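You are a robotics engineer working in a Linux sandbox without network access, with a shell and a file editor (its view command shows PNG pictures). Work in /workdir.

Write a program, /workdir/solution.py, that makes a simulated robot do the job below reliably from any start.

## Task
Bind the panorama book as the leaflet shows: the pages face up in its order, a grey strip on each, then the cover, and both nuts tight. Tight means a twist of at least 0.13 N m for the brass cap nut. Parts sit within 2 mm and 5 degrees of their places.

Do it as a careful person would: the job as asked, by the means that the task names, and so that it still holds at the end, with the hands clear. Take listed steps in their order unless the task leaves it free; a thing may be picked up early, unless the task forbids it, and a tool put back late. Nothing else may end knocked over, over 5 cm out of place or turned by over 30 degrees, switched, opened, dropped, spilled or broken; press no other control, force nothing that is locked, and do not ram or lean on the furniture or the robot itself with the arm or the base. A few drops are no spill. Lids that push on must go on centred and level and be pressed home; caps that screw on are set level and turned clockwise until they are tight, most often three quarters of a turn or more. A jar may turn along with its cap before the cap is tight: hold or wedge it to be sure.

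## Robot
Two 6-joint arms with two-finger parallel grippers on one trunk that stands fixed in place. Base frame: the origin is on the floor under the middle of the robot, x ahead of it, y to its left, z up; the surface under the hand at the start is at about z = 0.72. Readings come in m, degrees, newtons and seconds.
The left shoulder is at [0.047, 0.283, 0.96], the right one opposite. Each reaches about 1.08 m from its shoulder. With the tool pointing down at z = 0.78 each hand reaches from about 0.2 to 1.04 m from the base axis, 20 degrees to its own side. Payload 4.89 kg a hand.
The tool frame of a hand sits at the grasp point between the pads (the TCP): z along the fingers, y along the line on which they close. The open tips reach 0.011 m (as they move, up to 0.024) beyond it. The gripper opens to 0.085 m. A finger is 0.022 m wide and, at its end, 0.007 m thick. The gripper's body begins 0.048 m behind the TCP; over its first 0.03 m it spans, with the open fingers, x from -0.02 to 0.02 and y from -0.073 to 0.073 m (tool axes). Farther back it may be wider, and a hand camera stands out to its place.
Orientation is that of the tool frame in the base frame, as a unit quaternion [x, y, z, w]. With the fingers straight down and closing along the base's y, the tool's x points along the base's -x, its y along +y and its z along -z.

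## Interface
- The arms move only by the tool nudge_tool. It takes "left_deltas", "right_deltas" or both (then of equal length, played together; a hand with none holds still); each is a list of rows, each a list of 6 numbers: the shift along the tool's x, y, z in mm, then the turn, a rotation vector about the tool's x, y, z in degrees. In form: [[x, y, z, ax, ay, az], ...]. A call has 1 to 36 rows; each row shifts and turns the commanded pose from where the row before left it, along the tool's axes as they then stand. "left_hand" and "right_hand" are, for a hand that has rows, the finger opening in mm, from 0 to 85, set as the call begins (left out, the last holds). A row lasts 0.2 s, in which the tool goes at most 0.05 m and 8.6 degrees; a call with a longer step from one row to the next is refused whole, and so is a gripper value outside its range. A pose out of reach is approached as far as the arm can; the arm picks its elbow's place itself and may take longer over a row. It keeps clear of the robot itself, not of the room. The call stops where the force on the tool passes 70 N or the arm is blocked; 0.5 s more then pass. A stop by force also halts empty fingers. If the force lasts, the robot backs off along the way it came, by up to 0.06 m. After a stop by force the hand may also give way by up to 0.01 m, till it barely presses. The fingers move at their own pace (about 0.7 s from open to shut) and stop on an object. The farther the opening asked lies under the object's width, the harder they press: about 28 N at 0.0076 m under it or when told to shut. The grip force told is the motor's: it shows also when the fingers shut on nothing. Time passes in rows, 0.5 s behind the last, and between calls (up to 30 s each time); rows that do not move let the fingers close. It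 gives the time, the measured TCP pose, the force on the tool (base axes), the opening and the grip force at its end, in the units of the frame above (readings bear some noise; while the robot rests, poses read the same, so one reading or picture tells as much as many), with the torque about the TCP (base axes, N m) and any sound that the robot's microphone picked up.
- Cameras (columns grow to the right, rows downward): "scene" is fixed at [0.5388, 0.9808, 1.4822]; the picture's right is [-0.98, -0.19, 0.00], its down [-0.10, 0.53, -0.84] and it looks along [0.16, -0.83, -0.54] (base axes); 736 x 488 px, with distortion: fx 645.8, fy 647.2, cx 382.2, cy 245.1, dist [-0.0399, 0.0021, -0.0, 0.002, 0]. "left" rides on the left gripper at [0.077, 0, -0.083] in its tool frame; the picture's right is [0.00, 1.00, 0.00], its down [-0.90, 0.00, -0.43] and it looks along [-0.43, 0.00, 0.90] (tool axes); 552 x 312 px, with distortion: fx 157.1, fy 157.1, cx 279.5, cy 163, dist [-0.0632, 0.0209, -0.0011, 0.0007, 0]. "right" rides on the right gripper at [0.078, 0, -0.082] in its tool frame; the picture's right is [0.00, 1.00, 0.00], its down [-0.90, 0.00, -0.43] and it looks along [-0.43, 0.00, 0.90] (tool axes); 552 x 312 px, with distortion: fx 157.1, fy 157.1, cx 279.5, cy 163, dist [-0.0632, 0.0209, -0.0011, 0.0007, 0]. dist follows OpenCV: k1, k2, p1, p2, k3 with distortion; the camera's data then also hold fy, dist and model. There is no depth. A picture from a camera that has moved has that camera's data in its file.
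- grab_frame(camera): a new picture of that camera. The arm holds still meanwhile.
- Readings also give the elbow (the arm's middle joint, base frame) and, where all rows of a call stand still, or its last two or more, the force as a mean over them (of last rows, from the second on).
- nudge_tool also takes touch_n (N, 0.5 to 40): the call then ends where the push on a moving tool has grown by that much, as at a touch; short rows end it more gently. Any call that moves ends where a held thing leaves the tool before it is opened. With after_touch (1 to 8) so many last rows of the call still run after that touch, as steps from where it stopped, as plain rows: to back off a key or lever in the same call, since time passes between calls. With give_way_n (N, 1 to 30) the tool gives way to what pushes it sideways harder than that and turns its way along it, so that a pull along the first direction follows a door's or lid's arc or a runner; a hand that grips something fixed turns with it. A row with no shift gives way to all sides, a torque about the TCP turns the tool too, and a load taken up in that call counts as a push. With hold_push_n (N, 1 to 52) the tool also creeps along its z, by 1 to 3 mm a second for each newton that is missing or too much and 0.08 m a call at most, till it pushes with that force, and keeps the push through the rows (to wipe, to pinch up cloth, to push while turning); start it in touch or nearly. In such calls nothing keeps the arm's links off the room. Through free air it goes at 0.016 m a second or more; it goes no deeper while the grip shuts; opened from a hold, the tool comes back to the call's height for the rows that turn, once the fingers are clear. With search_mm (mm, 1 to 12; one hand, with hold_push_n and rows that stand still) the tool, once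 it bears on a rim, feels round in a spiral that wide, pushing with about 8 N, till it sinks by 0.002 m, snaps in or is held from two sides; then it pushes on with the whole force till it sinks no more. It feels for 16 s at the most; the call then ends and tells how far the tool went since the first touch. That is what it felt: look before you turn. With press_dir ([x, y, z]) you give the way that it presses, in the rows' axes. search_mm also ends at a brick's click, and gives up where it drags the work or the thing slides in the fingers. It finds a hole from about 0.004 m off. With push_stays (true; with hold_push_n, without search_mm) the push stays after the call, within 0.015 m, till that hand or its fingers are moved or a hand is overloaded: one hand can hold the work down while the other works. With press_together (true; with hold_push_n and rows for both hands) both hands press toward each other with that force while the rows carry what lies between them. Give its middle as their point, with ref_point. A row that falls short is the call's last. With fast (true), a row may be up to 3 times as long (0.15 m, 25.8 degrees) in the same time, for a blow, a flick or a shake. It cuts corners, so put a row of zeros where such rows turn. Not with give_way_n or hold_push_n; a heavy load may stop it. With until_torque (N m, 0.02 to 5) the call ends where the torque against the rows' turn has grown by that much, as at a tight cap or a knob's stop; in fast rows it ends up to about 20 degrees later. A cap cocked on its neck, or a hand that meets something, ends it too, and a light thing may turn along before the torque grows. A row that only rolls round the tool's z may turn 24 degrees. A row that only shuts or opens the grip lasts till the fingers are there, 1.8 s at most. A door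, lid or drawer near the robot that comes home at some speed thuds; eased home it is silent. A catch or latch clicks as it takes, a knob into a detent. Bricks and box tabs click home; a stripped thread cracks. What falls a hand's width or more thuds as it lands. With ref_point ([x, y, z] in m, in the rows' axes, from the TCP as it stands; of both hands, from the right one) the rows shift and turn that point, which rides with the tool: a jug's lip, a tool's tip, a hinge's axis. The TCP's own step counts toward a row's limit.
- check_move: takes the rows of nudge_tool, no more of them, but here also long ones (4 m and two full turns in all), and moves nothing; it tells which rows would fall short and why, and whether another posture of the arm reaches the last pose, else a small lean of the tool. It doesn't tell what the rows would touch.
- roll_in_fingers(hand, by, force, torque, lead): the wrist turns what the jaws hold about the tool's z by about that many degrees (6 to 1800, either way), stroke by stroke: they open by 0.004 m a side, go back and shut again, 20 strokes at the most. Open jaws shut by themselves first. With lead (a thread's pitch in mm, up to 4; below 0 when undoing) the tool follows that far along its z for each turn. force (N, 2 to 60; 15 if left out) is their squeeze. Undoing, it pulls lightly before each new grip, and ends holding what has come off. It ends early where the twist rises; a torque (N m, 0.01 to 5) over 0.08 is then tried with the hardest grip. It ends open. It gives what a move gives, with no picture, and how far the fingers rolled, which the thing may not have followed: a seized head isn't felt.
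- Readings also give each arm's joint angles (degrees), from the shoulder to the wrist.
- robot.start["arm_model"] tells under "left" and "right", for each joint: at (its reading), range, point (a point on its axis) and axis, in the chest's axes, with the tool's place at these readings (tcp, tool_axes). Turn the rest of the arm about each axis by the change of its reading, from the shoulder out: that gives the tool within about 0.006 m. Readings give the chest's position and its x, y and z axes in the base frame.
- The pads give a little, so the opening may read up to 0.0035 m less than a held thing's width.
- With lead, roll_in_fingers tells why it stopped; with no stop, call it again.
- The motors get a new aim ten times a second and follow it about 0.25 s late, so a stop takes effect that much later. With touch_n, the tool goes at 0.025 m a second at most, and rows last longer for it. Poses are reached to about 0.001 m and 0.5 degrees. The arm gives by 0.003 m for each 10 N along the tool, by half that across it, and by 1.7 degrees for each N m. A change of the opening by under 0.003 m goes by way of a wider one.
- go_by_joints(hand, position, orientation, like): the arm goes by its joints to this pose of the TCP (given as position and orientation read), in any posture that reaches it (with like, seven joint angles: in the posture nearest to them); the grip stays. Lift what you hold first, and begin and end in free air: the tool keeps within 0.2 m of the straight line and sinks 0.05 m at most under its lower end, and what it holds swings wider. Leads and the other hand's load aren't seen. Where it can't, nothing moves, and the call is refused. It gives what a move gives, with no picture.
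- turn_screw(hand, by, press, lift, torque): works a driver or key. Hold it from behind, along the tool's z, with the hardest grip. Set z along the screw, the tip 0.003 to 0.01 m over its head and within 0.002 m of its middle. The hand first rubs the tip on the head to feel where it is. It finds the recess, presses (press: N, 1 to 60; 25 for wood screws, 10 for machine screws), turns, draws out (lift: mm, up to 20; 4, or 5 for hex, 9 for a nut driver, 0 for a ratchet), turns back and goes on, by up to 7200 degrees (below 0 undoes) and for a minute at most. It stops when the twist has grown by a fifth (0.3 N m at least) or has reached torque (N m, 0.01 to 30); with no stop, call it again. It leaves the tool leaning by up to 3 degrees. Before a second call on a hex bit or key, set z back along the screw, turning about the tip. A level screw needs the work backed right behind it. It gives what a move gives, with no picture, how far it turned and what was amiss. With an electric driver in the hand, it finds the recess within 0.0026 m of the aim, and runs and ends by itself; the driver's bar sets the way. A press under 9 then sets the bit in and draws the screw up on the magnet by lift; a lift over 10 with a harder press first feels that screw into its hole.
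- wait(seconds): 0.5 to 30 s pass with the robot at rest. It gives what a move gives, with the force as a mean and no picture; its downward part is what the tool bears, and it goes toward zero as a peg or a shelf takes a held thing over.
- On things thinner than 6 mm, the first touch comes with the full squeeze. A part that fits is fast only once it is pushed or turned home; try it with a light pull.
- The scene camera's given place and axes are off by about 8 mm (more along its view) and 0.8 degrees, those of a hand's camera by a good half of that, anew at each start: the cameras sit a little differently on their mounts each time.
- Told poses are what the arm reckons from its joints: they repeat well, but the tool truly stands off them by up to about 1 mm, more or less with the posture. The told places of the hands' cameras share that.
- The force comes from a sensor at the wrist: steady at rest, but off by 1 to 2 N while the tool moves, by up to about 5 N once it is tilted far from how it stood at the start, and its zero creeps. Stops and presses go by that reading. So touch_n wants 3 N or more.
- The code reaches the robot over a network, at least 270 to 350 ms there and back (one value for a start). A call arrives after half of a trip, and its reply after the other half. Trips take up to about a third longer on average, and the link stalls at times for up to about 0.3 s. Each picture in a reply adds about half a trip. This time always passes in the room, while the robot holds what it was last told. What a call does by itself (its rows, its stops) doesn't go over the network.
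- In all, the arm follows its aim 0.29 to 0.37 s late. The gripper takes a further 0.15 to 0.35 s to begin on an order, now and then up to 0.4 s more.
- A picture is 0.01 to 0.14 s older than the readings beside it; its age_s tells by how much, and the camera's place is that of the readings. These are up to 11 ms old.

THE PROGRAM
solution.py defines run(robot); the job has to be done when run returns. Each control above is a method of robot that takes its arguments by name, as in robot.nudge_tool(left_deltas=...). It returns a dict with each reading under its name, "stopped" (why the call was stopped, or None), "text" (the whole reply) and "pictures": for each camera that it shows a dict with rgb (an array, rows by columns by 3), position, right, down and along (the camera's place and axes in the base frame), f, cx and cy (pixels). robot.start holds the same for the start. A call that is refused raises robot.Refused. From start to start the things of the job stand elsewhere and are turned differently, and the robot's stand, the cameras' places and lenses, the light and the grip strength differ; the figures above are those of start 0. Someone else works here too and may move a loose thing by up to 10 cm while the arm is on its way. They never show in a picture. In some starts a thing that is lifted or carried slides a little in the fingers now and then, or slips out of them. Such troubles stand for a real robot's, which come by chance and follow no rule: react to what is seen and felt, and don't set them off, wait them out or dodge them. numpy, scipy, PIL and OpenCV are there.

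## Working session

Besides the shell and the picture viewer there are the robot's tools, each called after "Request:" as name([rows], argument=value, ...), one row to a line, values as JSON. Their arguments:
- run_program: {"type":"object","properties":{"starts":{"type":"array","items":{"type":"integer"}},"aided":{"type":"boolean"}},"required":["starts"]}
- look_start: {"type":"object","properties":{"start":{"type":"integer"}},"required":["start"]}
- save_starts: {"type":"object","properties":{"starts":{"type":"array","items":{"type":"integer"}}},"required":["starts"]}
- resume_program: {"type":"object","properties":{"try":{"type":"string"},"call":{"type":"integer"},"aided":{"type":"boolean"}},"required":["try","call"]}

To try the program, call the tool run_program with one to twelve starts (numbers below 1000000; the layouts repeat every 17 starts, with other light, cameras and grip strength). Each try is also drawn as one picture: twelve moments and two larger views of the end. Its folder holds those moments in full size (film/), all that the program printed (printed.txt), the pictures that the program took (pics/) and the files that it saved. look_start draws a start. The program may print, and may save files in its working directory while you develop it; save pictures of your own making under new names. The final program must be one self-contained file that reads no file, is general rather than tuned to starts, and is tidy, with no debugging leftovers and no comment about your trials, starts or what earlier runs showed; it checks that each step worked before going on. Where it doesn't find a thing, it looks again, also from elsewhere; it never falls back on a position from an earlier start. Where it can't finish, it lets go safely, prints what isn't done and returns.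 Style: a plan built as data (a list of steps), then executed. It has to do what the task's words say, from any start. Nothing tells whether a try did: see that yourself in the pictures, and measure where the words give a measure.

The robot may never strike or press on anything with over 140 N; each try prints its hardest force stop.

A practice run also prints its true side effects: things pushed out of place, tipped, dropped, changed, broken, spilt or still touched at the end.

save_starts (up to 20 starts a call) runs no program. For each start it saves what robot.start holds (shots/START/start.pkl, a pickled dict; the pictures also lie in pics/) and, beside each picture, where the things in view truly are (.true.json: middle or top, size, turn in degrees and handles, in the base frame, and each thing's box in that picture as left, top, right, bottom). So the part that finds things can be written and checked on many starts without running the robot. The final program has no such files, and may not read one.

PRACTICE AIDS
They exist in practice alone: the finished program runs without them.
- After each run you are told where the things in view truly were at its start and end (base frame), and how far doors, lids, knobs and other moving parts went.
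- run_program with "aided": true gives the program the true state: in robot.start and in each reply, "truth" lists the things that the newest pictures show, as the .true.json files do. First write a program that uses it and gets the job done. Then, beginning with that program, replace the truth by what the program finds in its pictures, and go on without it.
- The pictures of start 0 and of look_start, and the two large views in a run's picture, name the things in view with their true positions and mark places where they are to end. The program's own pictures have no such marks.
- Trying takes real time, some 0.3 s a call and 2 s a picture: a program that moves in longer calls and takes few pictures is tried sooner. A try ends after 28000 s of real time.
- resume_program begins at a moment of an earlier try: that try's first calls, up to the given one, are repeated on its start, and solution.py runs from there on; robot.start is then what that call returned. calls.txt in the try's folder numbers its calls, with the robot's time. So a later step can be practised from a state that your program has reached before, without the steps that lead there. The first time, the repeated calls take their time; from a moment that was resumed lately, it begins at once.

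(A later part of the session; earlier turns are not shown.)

```bash
cd /workdir/dev; for r in 033 034 035; do echo "--- $r"; grep -vE 'held|home|survey|book|wedged' ../runs/${r}_*/out.txt | cut -c1-170; done
```

```text
--- 033
[0] == step thread strip
[0]   moves [('str', -54, 'r', 'd', 14.0), ('str', -54, 'r', 'd', 15.6), ('str', -54, 'l', 'd', 15.7)]
[4] inspect r strip [776. -55. 737.] -> [([781.9, -55.1, 727.7], 60, 0.59)]
[4]   moves [('str', -55, 'r', 'd', 13.0), ('str', -55, 'r', 'g', 21.9), ('str', -55, 'l', 'g', 23.0), ('str', -55, 'l', 'd', 25.1)]
[4] drag strip right False (780.4 -55.1 726.8 | 46.3 46.7 81.5) [  4. 101.   0.] (-84.2 20.2 15.7 | -40.0 -40.6 -83.1)
[9]   touch False (1.4 -1.0 0.6 | -0.1 -0.3 0.3)
[10]   dragged (-3.9 99.4 1.3 | 0.0 -0.2 0.4) [ 0.3 -4.1  4.4] None
[15] inspect r strip [785.  16. 728.] -> []
[15]   moves [('str', -42, 'r', 'd', 14.0), ('str', -42, 'r', 'd', 18.9), ('str', -42, 'l', 'd', 19.0)]
[19] inspect r strip [788. -42. 722.] -> [([788.1, -41.9, 721.8], 0, 0.83)]
[19]   moves [('str', -41, 'r', 'd', 17.9), ('str', -41, 'l', 'd', 19.0)]
[19] drag strip right True (788.1 -41.9 720.0 | 0.0 0.0 90.6) [ -1. 128.   0.] (-4.4 4.7 30.1 | -21.4 -10.8 0.0)
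[24]   touch True (1.1 1.1 0.8 | -0.1 0.1 0.3)
[26]   dragged (-122.9 5.7 25.0 | -0.1 0.2 0.2) [ 0.7 -4.2  7.1] None
[31] inspect r strip [787.  46. 722.] -> [([795.0, 44.8, 721.8], 0, 0.81)]
[31]   moves [('str', 44, 'r', 'g', 0.4), ('str', 44, 'l', 'g', 1.4)]
[31] pick strip right (795.0 44.8 720.0 | 0.0 0.0 91.0) 0.81 cost 1.6 w 16/26 True (40.0 0.0 24.3 | -0.0 -0.0 0.0)
[33]   last look (1.0 0.1 0.0 | 0.0 0.0 -0.1) 1.00 0.85
[35]   touch (-0.0 0.6 0.1 | 0.0 -0.2 -0.1) growth 0.5
[36]   press (-0.0 0.6 0.2 | 0.0 -0.2 -0.1) [ 0.9 -0.9  4.4] short 0.3
[37]   grip 16.0 19.4 (-0.1 0.4 -0.3 | 0.2 0.0 -0.1) [ 0.7 -0.4  3. ]
[53]   down False [[-0.3, 0.4, -7.6], [0.3, 0.4, -8.0]] [ 0.5 -1.1  0.4]
[54]   seated True 15.2 (0.4 -0.9 -10.8 | -0.0 0.2 0.4) [ 0.9 -1.5  0.5]
[60]   seat [0.5 0.1 0.6] 0.80
--- 034
[0] == step thread strip
[0]   moves [('str', -54, 'r', 'd', 14.0), ('str', -54, 'r', 'd', 15.6), ('str', -54, 'l', 'd', 15.7)]
[4] inspect r strip [776. -55. 737.] -> [([792.9, -55.1, 721.8], 0, 0.89)]
[4]   moves [('str', -55, 'l', 'd', 17.6), ('str', -55, 'r', 'd', 18.2)]
[9] inspect l strip [793. -55. 722.] -> [([791.8, -55.3, 721.8], 0, 0.89)]
[9]   moves [('str', -82, 'r', 'g', 3.0)]
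[14] inspect r strip [814. -82. 764.] -> []
[14]   moves [('str', -55, 'l', 'd', 17.0), ('str', -55, 'r', 'd', 19.7)]
[14] drag strip left False (791.8 -55.3 720.0 | 0.0 0.0 88.3) [  3. 101.   0.] (-77.4 6.9 26.6 | -27.3 16.6 -0.0)
[22]   touch False (-1.0 -0.4 0.8 | -0.0 0.0 -0.0)
[23]   dragged (-97.0 -7.5 -27.4 | -0.0 0.0 -0.0) [-1.  -0.6  2.1] None
[28] inspect l strip [794.  15. 722.] -> [([797.4, 42.6, 721.8], 0, 0.89)]
[28]   moves [('str', 42, 'l', 'g', 0.4), ('str', 42, 'r', 'g', 1.4)]
[28] pick strip left (797.4 42.6 720.0 | 0.0 0.0 86.3) 0.89 cost 1.6 w 16/26 True (40.0 -0.0 24.3 | 0.0 -0.0 0.0)
[30]   last look (0.4 0.2 0.0 | 0.0 0.0 0.1) 1.00 0.87
[32]   touch (-0.1 -0.7 0.7 | 0.0 0.0 0.1) growth 0.5
[33]   press (-0.1 -0.8 0.7 | 0.0 0.0 0.1) [-0.5  0.7  5.5] short -0.2
[34]   grip 16.0 24.4 (0.0 -0.7 0.3 | 0.0 0.0 0.1) [0.3 0.7 3.3]
[44]   down False [[-0.3, -0.0, -7.5], [-0.2, -0.0, -8.1]] [0.2 0.5 1.4]
[45]   seated False 14.7 (0.0 -0.3 -14.4 | 0.3 0.4 -0.0) [1.1 0.1 1.6]
[51]   seat [ 1.7 91.2  3.9] 0.65
[51]   seat [1.5 1.2 3.9] 0.65
--- 035
[0] == step thread strip
[0]   moves [('str', 3, 'l', 'g', 3.0), ('str', 3, 'r', 'g', 3.0)]
[4] inspect l strip [665.   4. 730.] -> [([666.2, 5.7, 727.8], 3, 0.87)]
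[4]   moves []
[38]   moves []
[38] TROUBLE found no strip part that can be taken
[38]   moves []
[72]   moves []
[72] TROUBLE found no strip part that can be taken
[72]   moves []
[106]   moves []
[106] TROUBLE found no strip part that can be taken
[106]   moves []
[140]   moves []
[140] TROUBLE found no strip part that can be taken
[141] Stopped: found no strip part that can be taken. Not done: thread strip
```

```bash
cd /workdir; ls; ls dev; wc -l src/*; cat src/10_base.py src/20_camera.py
```

```text
dev
pics
runs
shots
solution.py
src
start0
v
cache
collect.py
ds.py
e1.py
e2.py
e3.py
e4.py
e5.py
e6.py
e6_base.py
e7.py
e8.py
ed.py
exp_base.py
lg.sh
map.py
mk.py
mount0.pkl
mount3.pkl
mount5.pkl
mount6.pkl
nutfit.py
p1.py
p2.py
p3.py
p4.py
rec.py
rl.py
sheet.py
src_019
src_025
src_027
src_030
src_v1
t1.py
t10.py
t11.py
t12.py
t13.py
t14.py
t15.py
t16.py
t17.py
t18.py
t19.py
t2.py
t20.py
t21.py
t22.py
t23.py
t24.py
t25.py
t26.py
t27.py
t28.py
t29.py
t3.py
t30.py
t31.py
t32.py
t33.py
t34.py
t35.py
t36.py
t37.py
t38.py
t39.py
t4.py
t40.py
t41.py
t42.py
t5.py
t6.py
t7.py
t8.py
t9.py
v0.py
   125 src/10_base.py
   250 src/20_camera.py
   276 src/30_shapes.py
   367 src/35_scene.py
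   153 src/40_arm.py
   208 src/45_grasps.py
   811 src/50_job.py
  2190 total
"""Binds the panorama book: five pages with a strip on each, the cover, two cap nuts.

The hand cameras are calibrated on the spot, the loose parts are found by colour and measured by
fitting their edges, and each step of PLAN is then picked, threaded on the posts and checked.
Lengths are in mm and poses are 4 x 4 matrices in the base frame unless said otherwise.
"""
import copy
import itertools
from dataclasses import dataclass, replace
from functools import cached_property

import cv2
import numpy as np
from scipy.optimize import least_squares
from scipy.spatial.transform import Rotation

PAGE_ORDER = ("red", "yellow", "green", "blue", "purple")
PLAN = [{"do": "survey"},
        *({"do": "thread", "part": part} for page in PAGE_ORDER for part in (page, "strip")),
        {"do": "thread", "part": "cover"},
        *({"do": "screw", "post": post} for post in (0, 1)),
        *({"do": "tighten", "post": post} for post in (1, 0, 1)),
        {"do": "withdraw"}]

TABLE = 720.0
UP = np.array([0.0, 0.0, 1.0])


class Trouble(Exception):
    """A step did not work out as it should."""


# ---------------------------------------------------------------------------------- geometry

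def pose(position=(0, 0, 0), axes=None):
    matrix = np.eye(4)
    matrix[:3, 3] = position
    if axes is not None:
        matrix[:3, :3] = axes
    return matrix


def poses(positions, axes=np.eye(3)):
    matrices = np.tile(np.eye(4), (len(positions), 1, 1))
    matrices[:, :3, :3], matrices[:, :3, 3] = axes, positions
    return matrices


def turn(axis, degrees):
    return pose(axes=Rotation.from_euler(axis, degrees, degrees=True).as_matrix())


def twist(vector):
    """The pose for a shift and a rotation vector (radians)."""
    return pose(vector[:3], Rotation.from_rotvec(vector[3:6]).as_matrix())


def untwist(matrix):
    return np.r_[matrix[:3, 3], Rotation.from_matrix(matrix[:3, :3]).as_rotvec()]


def inverse(matrix):
    return pose(-matrix[:3, :3].T @ matrix[:3, 3], matrix[:3, :3].T)


def apply(matrix, points):
    return np.asarray(points, float) @ matrix[:3, :3].T + matrix[:3, 3]


def shifted(matrix, shift):
    return pose(shift) @ matrix


def levelled(matrix, height):
    return pose(np.r_[matrix[:2, 3], height]) @ turn("z", heading(matrix))


def distance(first, second):
    return np.linalg.norm((first - second)[:3, 3])


def unit(vectors):
    return vectors / np.maximum(np.linalg.norm(vectors, axis=-1, keepdims=True), 1e-12)


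def wrap(degrees):
    return (degrees + 180.0) % 360.0 - 180.0


def heading(matrix):
    return np.degrees(np.arctan2(matrix[1, 0], matrix[0, 0]))


def slope(matrix):
    """Angle between the pose's z axis and the vertical, whichever way up."""
    return np.degrees(np.arccos(min(1.0, abs(matrix[2, 2]))))


def lattice(*axes):
    return np.stack(np.meshgrid(*axes, indexing="ij"), -1).reshape(-1, len(axes)).astype(float)


def corners(box):
    return lattice(box[0:2], box[2:4], box[4:6])


FINGERS_DOWN = turn("y", 180)


def tool_pose(position, yaw, lean=(0.0, 0.0)):
    """Fingers down, turned by yaw, then leant by a level rotation vector (radians)."""
    return twist(np.r_[position, lean, 0.0]) @ turn("z", yaw) @ FINGERS_DOWN


def yaw_and_lean(tool):
    axis = np.cross(-UP, tool[:3, 2])
    lean = unit(axis) * np.arccos(np.clip(-tool[2, 2], -1, 1))
    return heading(twist(np.r_[0, 0, 0, -lean]) @ tool @ FINGERS_DOWN), lean[:2]


def tip_reach(opening):
    """How far the finger tips stand beyond the TCP; they swing forward as they close."""
    return float(np.interp(opening, (0, 16, 26, 40, 48, 56, 63, 70, 78, 85),
                           (24.0, 24.3, 23.8, 22.5, 21.3, 19.8, 18.2, 16.3, 13.6, 10.8)))


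# ----------------------------------------------------------------------------------- cameras

def told_pose(picture):
    axes = Rotation.from_matrix(np.c_[picture["right"], picture["down"], picture["along"]])
    return pose(np.array(picture["position"]) * 1000, axes.as_matrix())


def sample(image, pixels, order=cv2.INTER_LINEAR):
    """The image at an array of pixel places (two axes or more); zero outside it."""
    flat = np.asarray(pixels, np.float32).reshape(len(pixels), -1, 2)
    values = cv2.remap(image, flat[..., 0], flat[..., 1], order)
    return values.reshape(pixels.shape[:-1] + image.shape[2:])


def peak(curves):
    """Place of each curve's maximum, to a fraction of a step."""
    rows = np.arange(len(curves))
    best = np.clip(curves.argmax(1), 1, curves.shape[1] - 2)
    left, middle, right = (curves[rows, best + k] for k in (-1, 0, 1))
    return best + np.clip(0.5 * (left - right) / np.minimum(left - 2 * middle + right, -1e-9), -1, 1)


def tamed(misfits):
    """Misfits rescaled so that the large ones count little in a sum of squares."""
    return np.sign(misfits) * np.sqrt(np.log1p(misfits ** 2))


class Camera:
    """A hand camera. `told` is its place on the tool as told; `fix` takes that to the true one."""

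    def __init__(self, picture, tool):
        self.told = inverse(tool) @ told_pose(picture)
        self.fix, self.tone = np.eye(4), np.zeros(3)
        self.focal = np.array([picture["f"], picture["fy"]])
        self.centre = np.array([picture["cx"], picture["cy"]])
        self.dist = picture["dist"]
        self.shape = picture["rgb"].shape[:2]
        grid = lattice(range(self.shape[0]), range(self.shape[1]))[:, ::-1].reshape(*self.shape, 2)
        self.rays = np.dstack([(grid - self.centre) / self.focal, np.ones(self.shape)])
        for _ in range(12):
            self.rays[..., :2] -= 0.7 * (self.pixels(self.rays) - grid) / self.focal

    @property
    def mount(self):
        return self.told @ self.fix

    def pixels(self, points):
        """Where points, given in the camera's own frame, appear."""
        k1, k2, p1, p2, k3 = self.dist
        depth = np.maximum(points[..., 2], 1.0)
        x, y = points[..., 0] / depth, points[..., 1] / depth
        r = np.minimum(x * x + y * y, 9.0)
        gain = 1 + r * (k1 + r * (k2 + r * k3))
        return self.centre + self.focal * np.stack([x * gain + 2 * p1 * x * y + p2 * (r + 2 * x * x),
                                                    y * gain + 2 * p2 * x * y + p1 * (r + 2 * y * y)], -1)

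    def clear_of_gripper(self, opening):
        """1 where the picture shows the room, 0 where it shows the gripper."""
        clear = np.ones(self.shape, np.uint8)
        tip, half = tip_reach(opening), opening / 2
        shapes = [corners((-20, 20, -42, 42, -80, -62))]
        for side in (-1, 1):
            shapes.append(corners((-11.5, 11.5, half - 0.3, half + 9, tip - 40, tip + 0.5)) * (1, side, 1))
            shapes.append(np.r_[corners((-15, 15, half + 3, half + 20, tip - 45, tip - 24)),
                                corners((-20, 20, 8, 66, -72, -60))] * (1, side, 1))
        for shape in shapes:
            outline = self.pixels(apply(inverse(self.mount), shape))
            cv2.fillConvexPoly(clear, cv2.convexHull(outline.round().astype(np.int32)), 0)
        clear[[0, -1]] = clear[:, [0, -1]] = 0
        return cv2.erode(clear, np.ones((3, 3), np.uint8)).astype(np.float32)

    def finger_edges(self, views, reach):
        """Points on the edges of the open fingers, where the pictures show them, and the normals."""
        image = np.median([view.rgb.mean(2) for view in views], 0).astype(np.float32)
        half = np.mean([view.opening for view in views]) / 2
        tip = tip_reach(2 * half)
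        edges = [edge for y in (-half, half) for edge in (
            ((7, y, tip), (-7, y, tip), (0, 0, 1)), ((-11, y, tip - 6), (-11, y, tip - 34), (-1, 0, 0)))]
        points = np.vstack([np.linspace(a, b, 8) for a, b, _ in edges])
        along = np.repeat([unit(np.subtract(b, a)) for a, b, _ in edges], 8, 0)
        outward = np.repeat([out for _, _, out in edges], 8, 0)
        places, normals = edge_normals(lambda p: self.pixels(apply(inverse(self.mount), p)), points, along, outward)
        steps = np.arange(-reach - 1, reach + 1.01, 0.25)
        profiles = sample(image, places[:, None] + steps[:, None] * normals[:, None], cv2.INTER_CUBIC)
        found = steps[2] + 0.25 * peak(profiles[:, 4:] - profiles[:, :-4])
        return points, places + found[:, None] * normals, normals

    def calibrate(self, views):
        """Finds the camera's true place from spots that two pictures share and from the fingers."""
        told = np.array([view.told for view in views])
        terms = np.vstack([np.c_[axes[:3, :3] @ self.told[:3, :3].T, np.eye(3)[:, :2]] for axes in told])
        spans = np.hstack([view.told[:3, 3] - view.reading for view in views])
        self.told = pose(np.linalg.lstsq(terms, spans, rcond=None)[0][:3], self.told[:3, :3])
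        state = np.zeros(6)
        for reach in (9, 4, 2):
            if reach > 2:
                first, second, rays, partners = shared_spots(views)
            points, places, normals = self.finger_edges(views, reach)

            def misfit(x):
                eyes = told @ twist(x)
                skew = unit(np.cross(np.einsum("nij,nj->ni", eyes[first, :3, :3], rays),
                                     np.einsum("nij,nj->ni", eyes[second, :3, :3], partners)))
                gaps = np.sum(skew * (eyes[first, :3, 3] - eyes[second, :3, 3]), 1)
                fingers = np.sum((self.pixels(apply(inverse(self.told @ twist(x)), points)) - places) * normals, 1)
                return np.r_[tamed(gaps / 0.3) * np.sqrt(60 / len(gaps)), tamed(fingers / (0.25 * reach)) * 2,
                             x / (12, 12, 12, 0.02, 0.02, 0.02)]

            state = least_squares(misfit, state, x_scale=(1, 1, 1, 0.005, 0.005, 0.005)).x
            self.fix = twist(state)
        for view in views:
            view.clear = self.clear_of_gripper(view.opening)
        self.tone = table_tone(views)


def edge_normals(project, points, along, outward):
    """Pixels of points on edges, and the edges' outward normals in the picture."""
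    places = project(points)
    normals = unit(project(points + 0.1 * along) - places)[:, ::-1] * (1, -1)
    return places, normals * np.sign(np.sum(normals * (project(points + 0.1 * outward) - places), 1))[:, None]


def shared_spots(views):
    """Marked spots of the table that pairs of views both show: the two views, and a ray in each."""
    centre = np.mean([view.pose[:3, 3] for view in views], 0)
    size = 600
    origin = np.array([centre[0] - size / 2, centre[1] - size / 2, TABLE + 15])
    ground = (origin + lattice(range(size), range(size), [0])).reshape(size, size, 3)
    maps, masks = [], []
    for view in views:
        pixels = view.project(ground)
        maps.append(sample(view.rgb.mean(2), pixels, cv2.INTER_CUBIC))
        near = np.linalg.norm(ground[..., :2] - view.pose[:2, 3], axis=-1) < 200
        mask = (sample(view.clear, pixels) > 0.99) & near & (pixels[..., 1] < 230)
        masks.append(cv2.erode(mask.astype(np.uint8), np.ones((15, 15), np.uint8)))
    pairs = []
    for i, j in itertools.permutations(range(len(views)), 2):
        both = masks[i] & masks[j]
        if both.sum() < 3000:
            continue
        a, b = (np.clip(maps[k] * 100 / maps[k][both > 0].mean(), 0, 255).astype(np.uint8) for k in (i, j))
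        spots = cv2.goodFeaturesToTrack(a, 40, 0.03, 8, mask=both, blockSize=5)
        if spots is None:
            continue
        there, found, _ = cv2.calcOpticalFlowPyrLK(a, b, spots, None, winSize=(11, 11), maxLevel=2)
        back, again, _ = cv2.calcOpticalFlowPyrLK(b, a, there, None, winSize=(11, 11), maxLevel=2)
        for k in np.flatnonzero(found[:, 0] & again[:, 0] & (np.linalg.norm(back - spots, axis=2)[:, 0] < 0.3)):
            pairs.append([i, j] + [apply(inverse(views[n].pose), origin + (spot[k, 0, 1], spot[k, 0, 0], 0))
                                   for n, spot in ((i, spots), (j, there))])
    if len(pairs) < 30:
        raise Trouble("the pictures share too little to calibrate the camera")
    return [np.array(column) for column in zip(*pairs)]


# Each colour runs from a dull to a vivid shade of (log red/green, log blue/green), has a spread
# round that line, and a log brightness. All are taken relative to the table top.
COLOURS = {
    "table": ((-0.05, 0.08), (0.06, -0.10), 0.025, -0.05),
    "wood": ((-0.08, -0.02), (0.02, -0.24), 0.025, 0.35),
    "white": ((-0.21, 0.16), (-0.18, 0.11), 0.030, 0.85),
    "grey": ((-0.21, 0.21), (-0.26, 0.28), 0.037, 0.10),
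    "leather": ((0.24, 0.02), (0.44, -0.27), 0.050, -0.10),
    "red": ((0.60, 0.14), (1.00, 0.12), 0.090, -0.10),
    "yellow": ((-0.03, -0.46), (-0.01, -1.20), 0.070, 0.25),
    "green": ((-0.55, -0.13), (-1.05, -0.38), 0.090, -0.10),
    "blue": ((-0.46, 0.62), (-0.75, 0.82), 0.070, 0.00),
    "purple": ((0.06, 0.65), (0.23, 1.03), 0.080, 0.10),
    "gleam": ((-0.24, -0.02), (-0.16, -0.45), 0.040, 1.00),
}
BLENDS = {**{colour: (colour,) for colour in COLOURS if colour != "gleam"},
          "ground": ("table", "wood"), "brass": ("yellow", "gleam")}
LAYER = {colour: index for index, colour in enumerate(BLENDS)}


def log_colours(rgb):
    red, green, blue = np.moveaxis(np.log(rgb + 4), -1, 0)
    return np.stack([red - green, blue - green, (red + green + blue) / 3], -1)


def table_tone(views):
    """The colour that most of the table under the views has."""
    tones = []
    for view in views:
        pixels = view.project(lattice(*(np.arange(-150, 151, 10) + c for c in view.pose[:2, 3]), [TABLE]))[None]
        tones.append(log_colours(sample(view.rgb, pixels)[sample(view.clear, pixels) > 0.99]))
    tones = np.vstack(tones)
    tones = tones[(np.abs(tones[:, 0] - 0.28) < 0.18) & (np.abs(tones[:, 1] + 0.28) < 0.22)]
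    if len(tones) < 100:
        raise Trouble("the table is not in view")
    tone = np.median(tones, 0)
    for _ in range(3):
        tone = np.median(tones[(tones[:, 2] < tone[2] + 0.2) & (tones[:, 2] > tone[2] - 0.4)
                               & (tones[:, 0] + tones[:, 1] > tone[0] + tone[1] - 0.06)], 0)
    return tone


class View:
    """One picture of a hand camera."""

    def __init__(self, picture, camera, opening, reading):
        self.camera, self.opening, self.reading = camera, opening, reading
        self.told = told_pose(picture)
        self.rgb = picture["rgb"].astype(np.float32)
        self.clear = camera.clear_of_gripper(opening)

    @property
    def pose(self):
        return self.told @ self.camera.fix

    @property
    def tool(self):
        return self.pose @ inverse(self.camera.mount)

    def project(self, points):
        return self.camera.pixels(apply(inverse(self.pose), points))

    def shows(self, place, box):
        """Which pixels look into a box that is given in the frame `place`."""
        frame = inverse(place) @ self.pose
        near, far = 0.0, np.inf
        for axis in range(3):
            pace = np.float32(self.camera.rays @ frame[axis, :3] + 1e-9)
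            first, second = ((bound - frame[axis, 3]) / pace for bound in box[2 * axis:2 * axis + 2])
            near, far = np.maximum(near, np.minimum(first, second)), np.minimum(far, np.maximum(first, second))
        return near < far

    def without(self, pixels):
        """The same view, with these pixels left out of account."""
        view = copy.copy(self)
        view.layers, view.clear = self.layers, self.clear * ~pixels
        return view

    @cached_property
    def layers(self):
        """For each LAYER, one under the other, how surely each pixel has that colour (0 to 255)."""
        tones = log_colours(cv2.GaussianBlur(self.rgb, (0, 0), 0.6)) - np.float32(self.camera.tone)
        chroma, brightness = tones[..., :2], tones[..., 2]
        odds = {}
        for colour, (dull, vivid, spread, level) in COLOURS.items():
            line, offset = np.float32(np.subtract(vivid, dull)), chroma - np.float32(dull)
            offset -= np.clip(offset @ line / (line @ line), 0, 1)[..., None] * line
            misfit = (offset ** 2).sum(2) / spread ** 2 + np.maximum((brightness - level) / 0.3, (level - brightness) / 0.55) ** 2
            odds[colour] = (1 + misfit / 8) ** -4
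        total = sum(odds.values()) + 1e-3 + 0.05 * (brightness < -1)
        return np.vstack([(255 * sum(odds[colour] for colour in blend) / total).astype(np.uint8) for blend in BLENDS.values()])

    def colour_at(self, pixels, layer):
        rows = np.clip(pixels[..., 1], 0, len(self.rgb) - 1) + len(self.rgb) * layer
        return sample(self.layers, np.stack([pixels[..., 0], rows], -1)) / 255
```

```bash
cd /workdir; cat src/30_shapes.py
```

```text
# ------------------------------------------------------------------------------------ shapes
# A part's frame lies in the middle of its underside: x along its length, y toward its holes.

HALF_LENGTH, HALF_WIDTH = 70.0, 28.0
HOLE_X, HOLE_Y, HOLE_RADIUS = 45.0, 20.0, 3.25
PAGE, HINGE, STRIP, COVER, NUT = 5.5, 2.0, 3.5, 4.0, 11.5
NUT_RADIUS, POST_RADIUS, POST = 9.0, 2.5, 39.0
BED = 20.0
BOARD, RAIL = 8.0, 17.0
RESTS = ("rest", "short rest")
RISE = {"strip": STRIP, "cover": COVER, "nut": 0.0, **dict.fromkeys(PAGE_ORDER, HINGE)}
SLIDING = np.array([1, 1, 0, 0, 0, 1])
OPPONENTS = np.array([(1, -1, 0), (0, -1, 1), (0.13, 0.13, 0.13)]).T


def line(colour, start, end, z, drop=0.0, rim=True, spacing=7.0):
    """Edge points, with the named colour to the left of the way from start to end.

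    A row holds: point, direction, outward normal, height of the side that shares its colour, radius (of an
    upright rod), colour layer, and whether the colour ends there.
    """
    start, end = np.r_[start, z][:3], np.r_[end, z][:3]
    count = max(5, round(np.linalg.norm(end - start) / spacing))
    along = unit(end - start)
    return [np.r_[start + (end - start) * (k + 0.5) / count, along, unit(np.cross(along, UP)), drop, 0, LAYER[colour], rim]
            for k in range(count)]


def chain(colour, points, z, drop=0.0, **options):
    return [row for a, b in zip(points, points[1:]) for row in line(colour, a, b, z, drop, **options)]


def frame(colour, x, y0, y1, z, drop=0.0, **options):
    return chain(colour, [(-x, y0), (x, y0), (x, y1), (-x, y1), (-x, y0)], z, drop, **options)


def circle(colour, centre, radius, z, drop=0.0, count=8, rim=True):
    """Edge points round a disc, or round a hole if the radius is negative."""
    angles = np.arange(count) * 2 * np.pi / count
    return [np.r_[np.r_[centre, z] + radius * out, np.cross(UP, out), out, drop, 0, LAYER[colour], rim]
            for out in np.c_[np.cos(angles), np.sin(angles), 0 * angles]]


def holes(colour, y, z):
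    return [row for x in (-HOLE_X, HOLE_X) for row in circle(colour, (x, y), -HOLE_RADIUS, z, rim=False)]


def posts(level=0.0):
    sides = [np.r_[x, HOLE_Y, z, UP, 0, 0, 0, 0, side * POST_RADIUS, LAYER["brass"], 0]
             for x in (-HOLE_X, HOLE_X) for side in (-1, 1) for z in np.linspace(level + 4, POST - 1, 14)]
    return sides + [row for x in (-HOLE_X, HOLE_X) for row in circle("brass", (x, HOLE_Y), POST_RADIUS, POST, rim=False)]


class Shape:
    """What is known of a kind of thing: its solids, its edges and how it may lie."""

    def __init__(self, solids, edges, levels, play, marks=(), insets=(2.5,), ground="ground", half_turn=False):
        self.solids, self.levels, self.half_turn = solids, levels, half_turn
        self.play = np.r_[play[:3], np.radians(play[3:])]
        self.set_edges(edges)
        points, outward, layer = self.points[self.rim], self.outward[self.rim], self.layer[self.rim]
        inside = np.vstack([points - inset * outward for inset in insets])
        outside = np.vstack([points + (inset + 2) * outward for inset in insets])
        layer = np.tile(layer, len(insets))
        spots = [(inside, layer, 1.0), (inside, LAYER[ground], -0.7), (outside, layer, -0.6)]
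        spots += [(np.linspace(a, b, 8), LAYER[colour], weight) for colour, a, b, weight in marks]
        self.spots = np.vstack([p for p, _, _ in spots])
        self.spot_layer = np.hstack([np.broadcast_to(k, len(p)) for p, k, _ in spots])
        self.spot_weight = np.hstack([np.full(len(p), w) for p, _, w in spots]) / len(inside)
        self.inside = slice(len(inside))
        # When a part leans steeply, its side comes into view, and the spots beside it have to make way.
        self.spot_dodge = np.zeros_like(self.spots)
        self.spot_dodge[2 * len(inside):3 * len(inside), 2] = -5 * np.tile(outward[:, 1], len(insets))
        self.corners = np.vstack([corners(box) for box in solids])
        self.top = self.corners[:, 2].max()

    def set_edges(self, edges):
        rows = np.array(edges)
        self.points, self.along, self.outward = rows[:, 0:3], rows[:, 3:6], rows[:, 6:9]
        self.drop, self.radius, self.layer, self.rim = rows[:, 9], rows[:, 10], rows[:, 11].astype(int), rows[:, 12] > 0

    @cached_property
    def face(self):
        """Points all over the top."""
        return np.vstack([lattice(*(np.linspace(a + 1, b - 1, int(b - a) // 4 + 1) for a, b in (box[0:2], box[2:4])), [box[5]])
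                          for box in self.solids])

    @property
    def sole(self):
        return self.face * (1, 1, 0)

    def outline(self, place, view):
        """The edge points that make the shape's outline in a view, and their outward normals."""
        sight = apply(inverse(place), view.pose[:3, 3]) - self.points
        outward = self.outward + np.sign(self.radius)[:, None] * unit(np.cross(sight, UP))
        lit = self.rim & (self.outward @ place[2, :3] > 0.35)
        lowered = np.where(lit, self.points[:, 2], self.drop) * (np.sum(sight * self.outward, 1) > 0)
        return self.points + np.abs(self.radius)[:, None] * outward - lowered[:, None] * UP, outward


LOOSE = dict(levels=(1, 9, 18), play=(4, 4, 5, 12, 5, 4))
X, Y = HALF_LENGTH, HALF_WIDTH


def page_shape(colour):
    edges = (frame(colour, X, -Y, 10, PAGE, PAGE / 2) + holes("white", HOLE_Y, HINGE)
             + chain("white", [(X, 10), (X, Y), (-X, Y), (-X, 10)], HINGE)
             + frame(colour, 62, -23, 5, PAGE, rim=False, spacing=12))
    return Shape([(-X, X, -Y, 10, 0, PAGE), (-X, X, 10, Y, 0, HINGE)], edges, **LOOSE)


def rest_shape(half):
    return Shape([(-75, 75, -half, half, 0, BOARD)] + [(x - 4, x + 4, -half, half, BOARD, RAIL) for x in (-56, 56)],
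                 frame("wood", 75, -half, half, BOARD, BOARD, spacing=12), (0,), (4, 4, 0, 0, 0, 3),
                 [(colour, (x, -half + 22, BOARD), (x, half - 22, BOARD), weight)
                  for x in (-45, -15, 15, 45) for colour, weight in (("wood", 1.5), ("table", -1.5))],
                 insets=(3, 10), ground="table", half_turn=True)


SHAPES = {colour: page_shape(colour) for colour in PAGE_ORDER}
SHAPES["strip"] = Shape([(-X, X, -8, 8, 0, STRIP)], frame("grey", X, -8, 8, STRIP, spacing=5.5) + holes("grey", 0, STRIP),
                        marks=[("grey", (x, -0.5, STRIP), (x, 0.5, STRIP), -0.2) for x in (-HOLE_X, HOLE_X)], half_turn=True, **LOOSE)
SHAPES["cover"] = Shape([(-X, X, -Y, Y, 0, COVER)], frame("leather", X, -Y, Y, COVER, COVER) + holes("leather", HOLE_Y, COVER),
                        marks=[("leather", (-40, y, COVER), (40, y, COVER), np.sign(y)) for y in (-11, -7, 9, 13)], **LOOSE)
SHAPES["nut"] = Shape([(-NUT_RADIUS, NUT_RADIUS, -NUT_RADIUS, NUT_RADIUS, 0, NUT)],
                      circle("brass", (0, 0), NUT_RADIUS - 0.7, NUT, count=24), (0, 8), (3, 3, 0, 0, 0, 0), insets=(3,))
SHAPES["book"] = Shape([(-X - 11, X + 11, -35, 35, -BED, 0), (-X - 11, -X, -35, 35, 0, 10), (X, X + 11, -35, 35, 0, 10)]
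                       + [(x - 2.5, x + 2.5, HOLE_Y - 2.5, HOLE_Y + 2.5, 0, POST) for x in (-HOLE_X, HOLE_X)],
                       frame("leather", X, -Y, Y, 0, COVER / 2) + posts(), (BED,), (3, 3, 1, 0, 0, 3),
                       [("wood", (x, -25, 6), (x, 25, 6), 1) for x in (-76, 76)]
                       + [("brass", (x, HOLE_Y, POST - 9), (x, HOLE_Y, POST - 1), 3) for x in (-HOLE_X, HOLE_X)], ground="table")
SHAPES["rest"] = rest_shape(125)
SHAPES["short rest"] = rest_shape(115)
SHAPES["leaflet"] = Shape([(-215, 215, z * 0.47 - 4, 190, 0, z + 15) for z in range(0, 260, 15)], line("white", (-210, 0), (210, 0), 0, spacing=12), (0,), (8, 4, 0, 0, 0, 2), insets=(4,))


# How a nut that has tumbled by so many degrees lies in the upright pose that stands in for it.
TUMBLES = {0: np.eye(4), 90: pose((-NUT / 2, 0, NUT_RADIUS)) @ turn("y", 90), 180: pose((0, 0, NUT)) @ turn("y", 180)}


@dataclass(eq=False)
class Thing:
    """A thing on the table. `under` names the part that hides some of it."""
    kind: str
    pose: np.ndarray
    score: float = 0.0
    closeups: tuple = ()
    under: str = None
    tumble: int = 0

    @property
    def shape(self):
        return SHAPES[self.kind]

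    @property
    def centre(self):
        return apply(self.pose, (0, 0, self.shape.top / 2))

    def seen_by(self, camera):
        return any(view.camera is camera for view in self.closeups)


# ------------------------------------------------------------------------- finding the things

def best_views(thing, views, count=4):
    """The views that show most of a thing, from nearest by, each with a weight."""
    points = apply(thing.pose, thing.shape.points)
    rated = []
    for view in views:
        shown = sample(view.clear, view.project(points)[None]).mean()
        sight = view.pose[:3, 3] - points.mean(0)
        if shown > 0.3 and np.hypot(*sight[:2]) < 60 + 1.3 * sight[2]:
            rated.append((shown * sight[2] / np.linalg.norm(sight) ** 2, view))
    return sorted(rated, key=lambda pair: -pair[0])[:count]


def spot_values(shape, places, rated):
    """For each of several poses and each spot of the shape: how well it is seen, and in its colour."""
    steepness = np.interp(places[:, 2, 1], (-0.85, -0.55, 0.55, 0.85), (-1, 0, 0, 1))
    spots = shape.spots + steepness[:, None, None] * shape.spot_dodge
    points = spots @ places[:, :3, :3].transpose(0, 2, 1) + places[:, None, :3, 3]
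    seen = coloured = 0.0
    for weight, view in rated:
        pixels = view.project(points)
        shown = weight * sample(view.clear, pixels)
        seen, coloured = seen + shown, coloured + shown * view.colour_at(pixels, shape.spot_layer)
    return seen / rated[0][0], coloured / (seen + 0.02 * rated[0][0])


def rate(thing, views):
    """How much of the thing the views can show, and how well that matches (1 at best)."""
    rated = best_views(thing, views)
    if not rated:
        return 0.0, 0.0
    shape = thing.shape
    seen, values = (row[0] for row in spot_values(shape, thing.pose[None], rated))
    shown = np.mean(seen[shape.inside] > 0.3)
    return shown, values @ shape.spot_weight / max(shown, 0.5)


def settle(thing, views, play, rounds=10):
    """Moves a thing to where its colours match best, by random search."""
    rated, shape = best_views(thing, views), thing.shape
    if not rated:
        return thing
    chance = np.random.default_rng(0)
    mean = np.zeros(6)
    for _ in range(rounds):
        trials = mean + play * np.r_[np.zeros((1, 6)), chance.normal(size=(59, 6))]
        places = thing.pose @ poses(trials[:, :3], Rotation.from_rotvec(trials[:, 3:]).as_matrix())
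        lowest = (places[:, 2, :3] @ shape.corners.T).min(1) + places[:, 2, 3]
        scores = spot_values(shape, places, rated)[1] @ shape.spot_weight - 0.03 * np.maximum(0, TABLE - 1 - lowest)
        elite = trials[np.argsort(-scores)[:10]]
        play = 0.45 * play + 0.55 * np.sqrt(np.mean((elite - (mean + elite.mean(0)) / 2) ** 2, 0))
        mean = elite.mean(0)
    return Thing(thing.kind, thing.pose @ twist(mean))


def find_edges(shape, place, view, reach):
    """Points of the shape's outline, where the picture shows them, their normals and weights."""
    points, outward = shape.outline(place, view)
    places, normals = edge_normals(lambda p: view.project(apply(place, p)), points, shape.along, outward)
    steps = np.arange(-reach - 2, reach + 2.01, 0.5)
    pixels = places[:, None] + steps[:, None] * normals[:, None]
    shades = sample(view.rgb, pixels, cv2.INTER_CUBIC)
    shades /= shades.mean(1, keepdims=True) + 4
    change = np.linalg.norm((shades[:, 6:-2] - shades[:, 2:-6]) @ OPPONENTS, axis=2)
    colour = view.colour_at(pixels, shape.layer[:, None])
    ending = np.where(shape.rim[:, None], np.maximum(colour[:, :-8] - colour[:, 8:], 0), 0.7)
    nearness = np.exp(-0.5 * (steps[4:-4] / reach) ** 2)
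    best = (np.sqrt(change) * ending * nearness).argmax(1)
    rows = np.arange(len(best))
    found = peak(change * (np.abs(np.arange(change.shape[1]) - best[:, None]) <= 2))
    weights = ending[rows, best] * np.minimum(change[rows, best] / 0.12, 1) * (np.abs(steps[4] + 0.5 * found) < reach - 0.4)
    places = places + (steps[4] + 0.5 * found)[:, None] * normals
    weights *= sample(view.clear, places[None])[0] > 0.99
    keep = weights > 0.2
    return points[keep], places[keep], normals[keep], weights[keep]


def fit_edges(shape, place, views, play=None, reaches=(4, 2.5, 2)):
    """The pose, near the given one, at which the shape's edges lie on those in the pictures."""
    play = shape.play if play is None else play
    state = np.zeros(6)
    for reach in reaches:
        found = [(view, *find_edges(shape, place @ twist(state * play), view, reach)) for view in views]

        def misfit(x):
            moved = place @ twist(x * play)
            gaps = [weights * tamed(np.sum((view.project(apply(moved, points)) - places) * normals, 1) / (0.25 * reach))
                    for view, points, places, normals, weights in found]
            return np.hstack([gap * np.sqrt(25 / max(len(gap), 25)) for gap in gaps] + [x / 2])

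        state = least_squares(misfit, state, max_nfev=12).x
    return place @ twist(state * play)


def edges_met(shape, place, view):
    """How many of the shape's edge points lie right on an edge in the picture."""
    points, places, normals, weights = find_edges(shape, place, view, 2)
    return weights @ np.exp(-(np.sum((view.project(apply(place, points)) - places) * normals, 1) / 0.6) ** 2)


def measure(thing, views, spread=1.0, freedom=1):
    """The thing as the views show it, searched for round the given pose."""
    shape = thing.shape
    if spread:
        thing = settle(thing, views, shape.play * freedom * spread)
    chosen = [view for _, view in best_views(thing, views)]
    place = fit_edges(shape, thing.pose, chosen, shape.play * freedom)
    if shape.play[3] and apply(place, shape.corners * (1, 1, 0))[:, 2].max() < TABLE + 4:
        place = fit_edges(shape, levelled(place, TABLE), chosen, shape.play * SLIDING)
    thing = Thing(thing.kind, place)
    thing.score = rate(thing, views)[1]
    return thing
```

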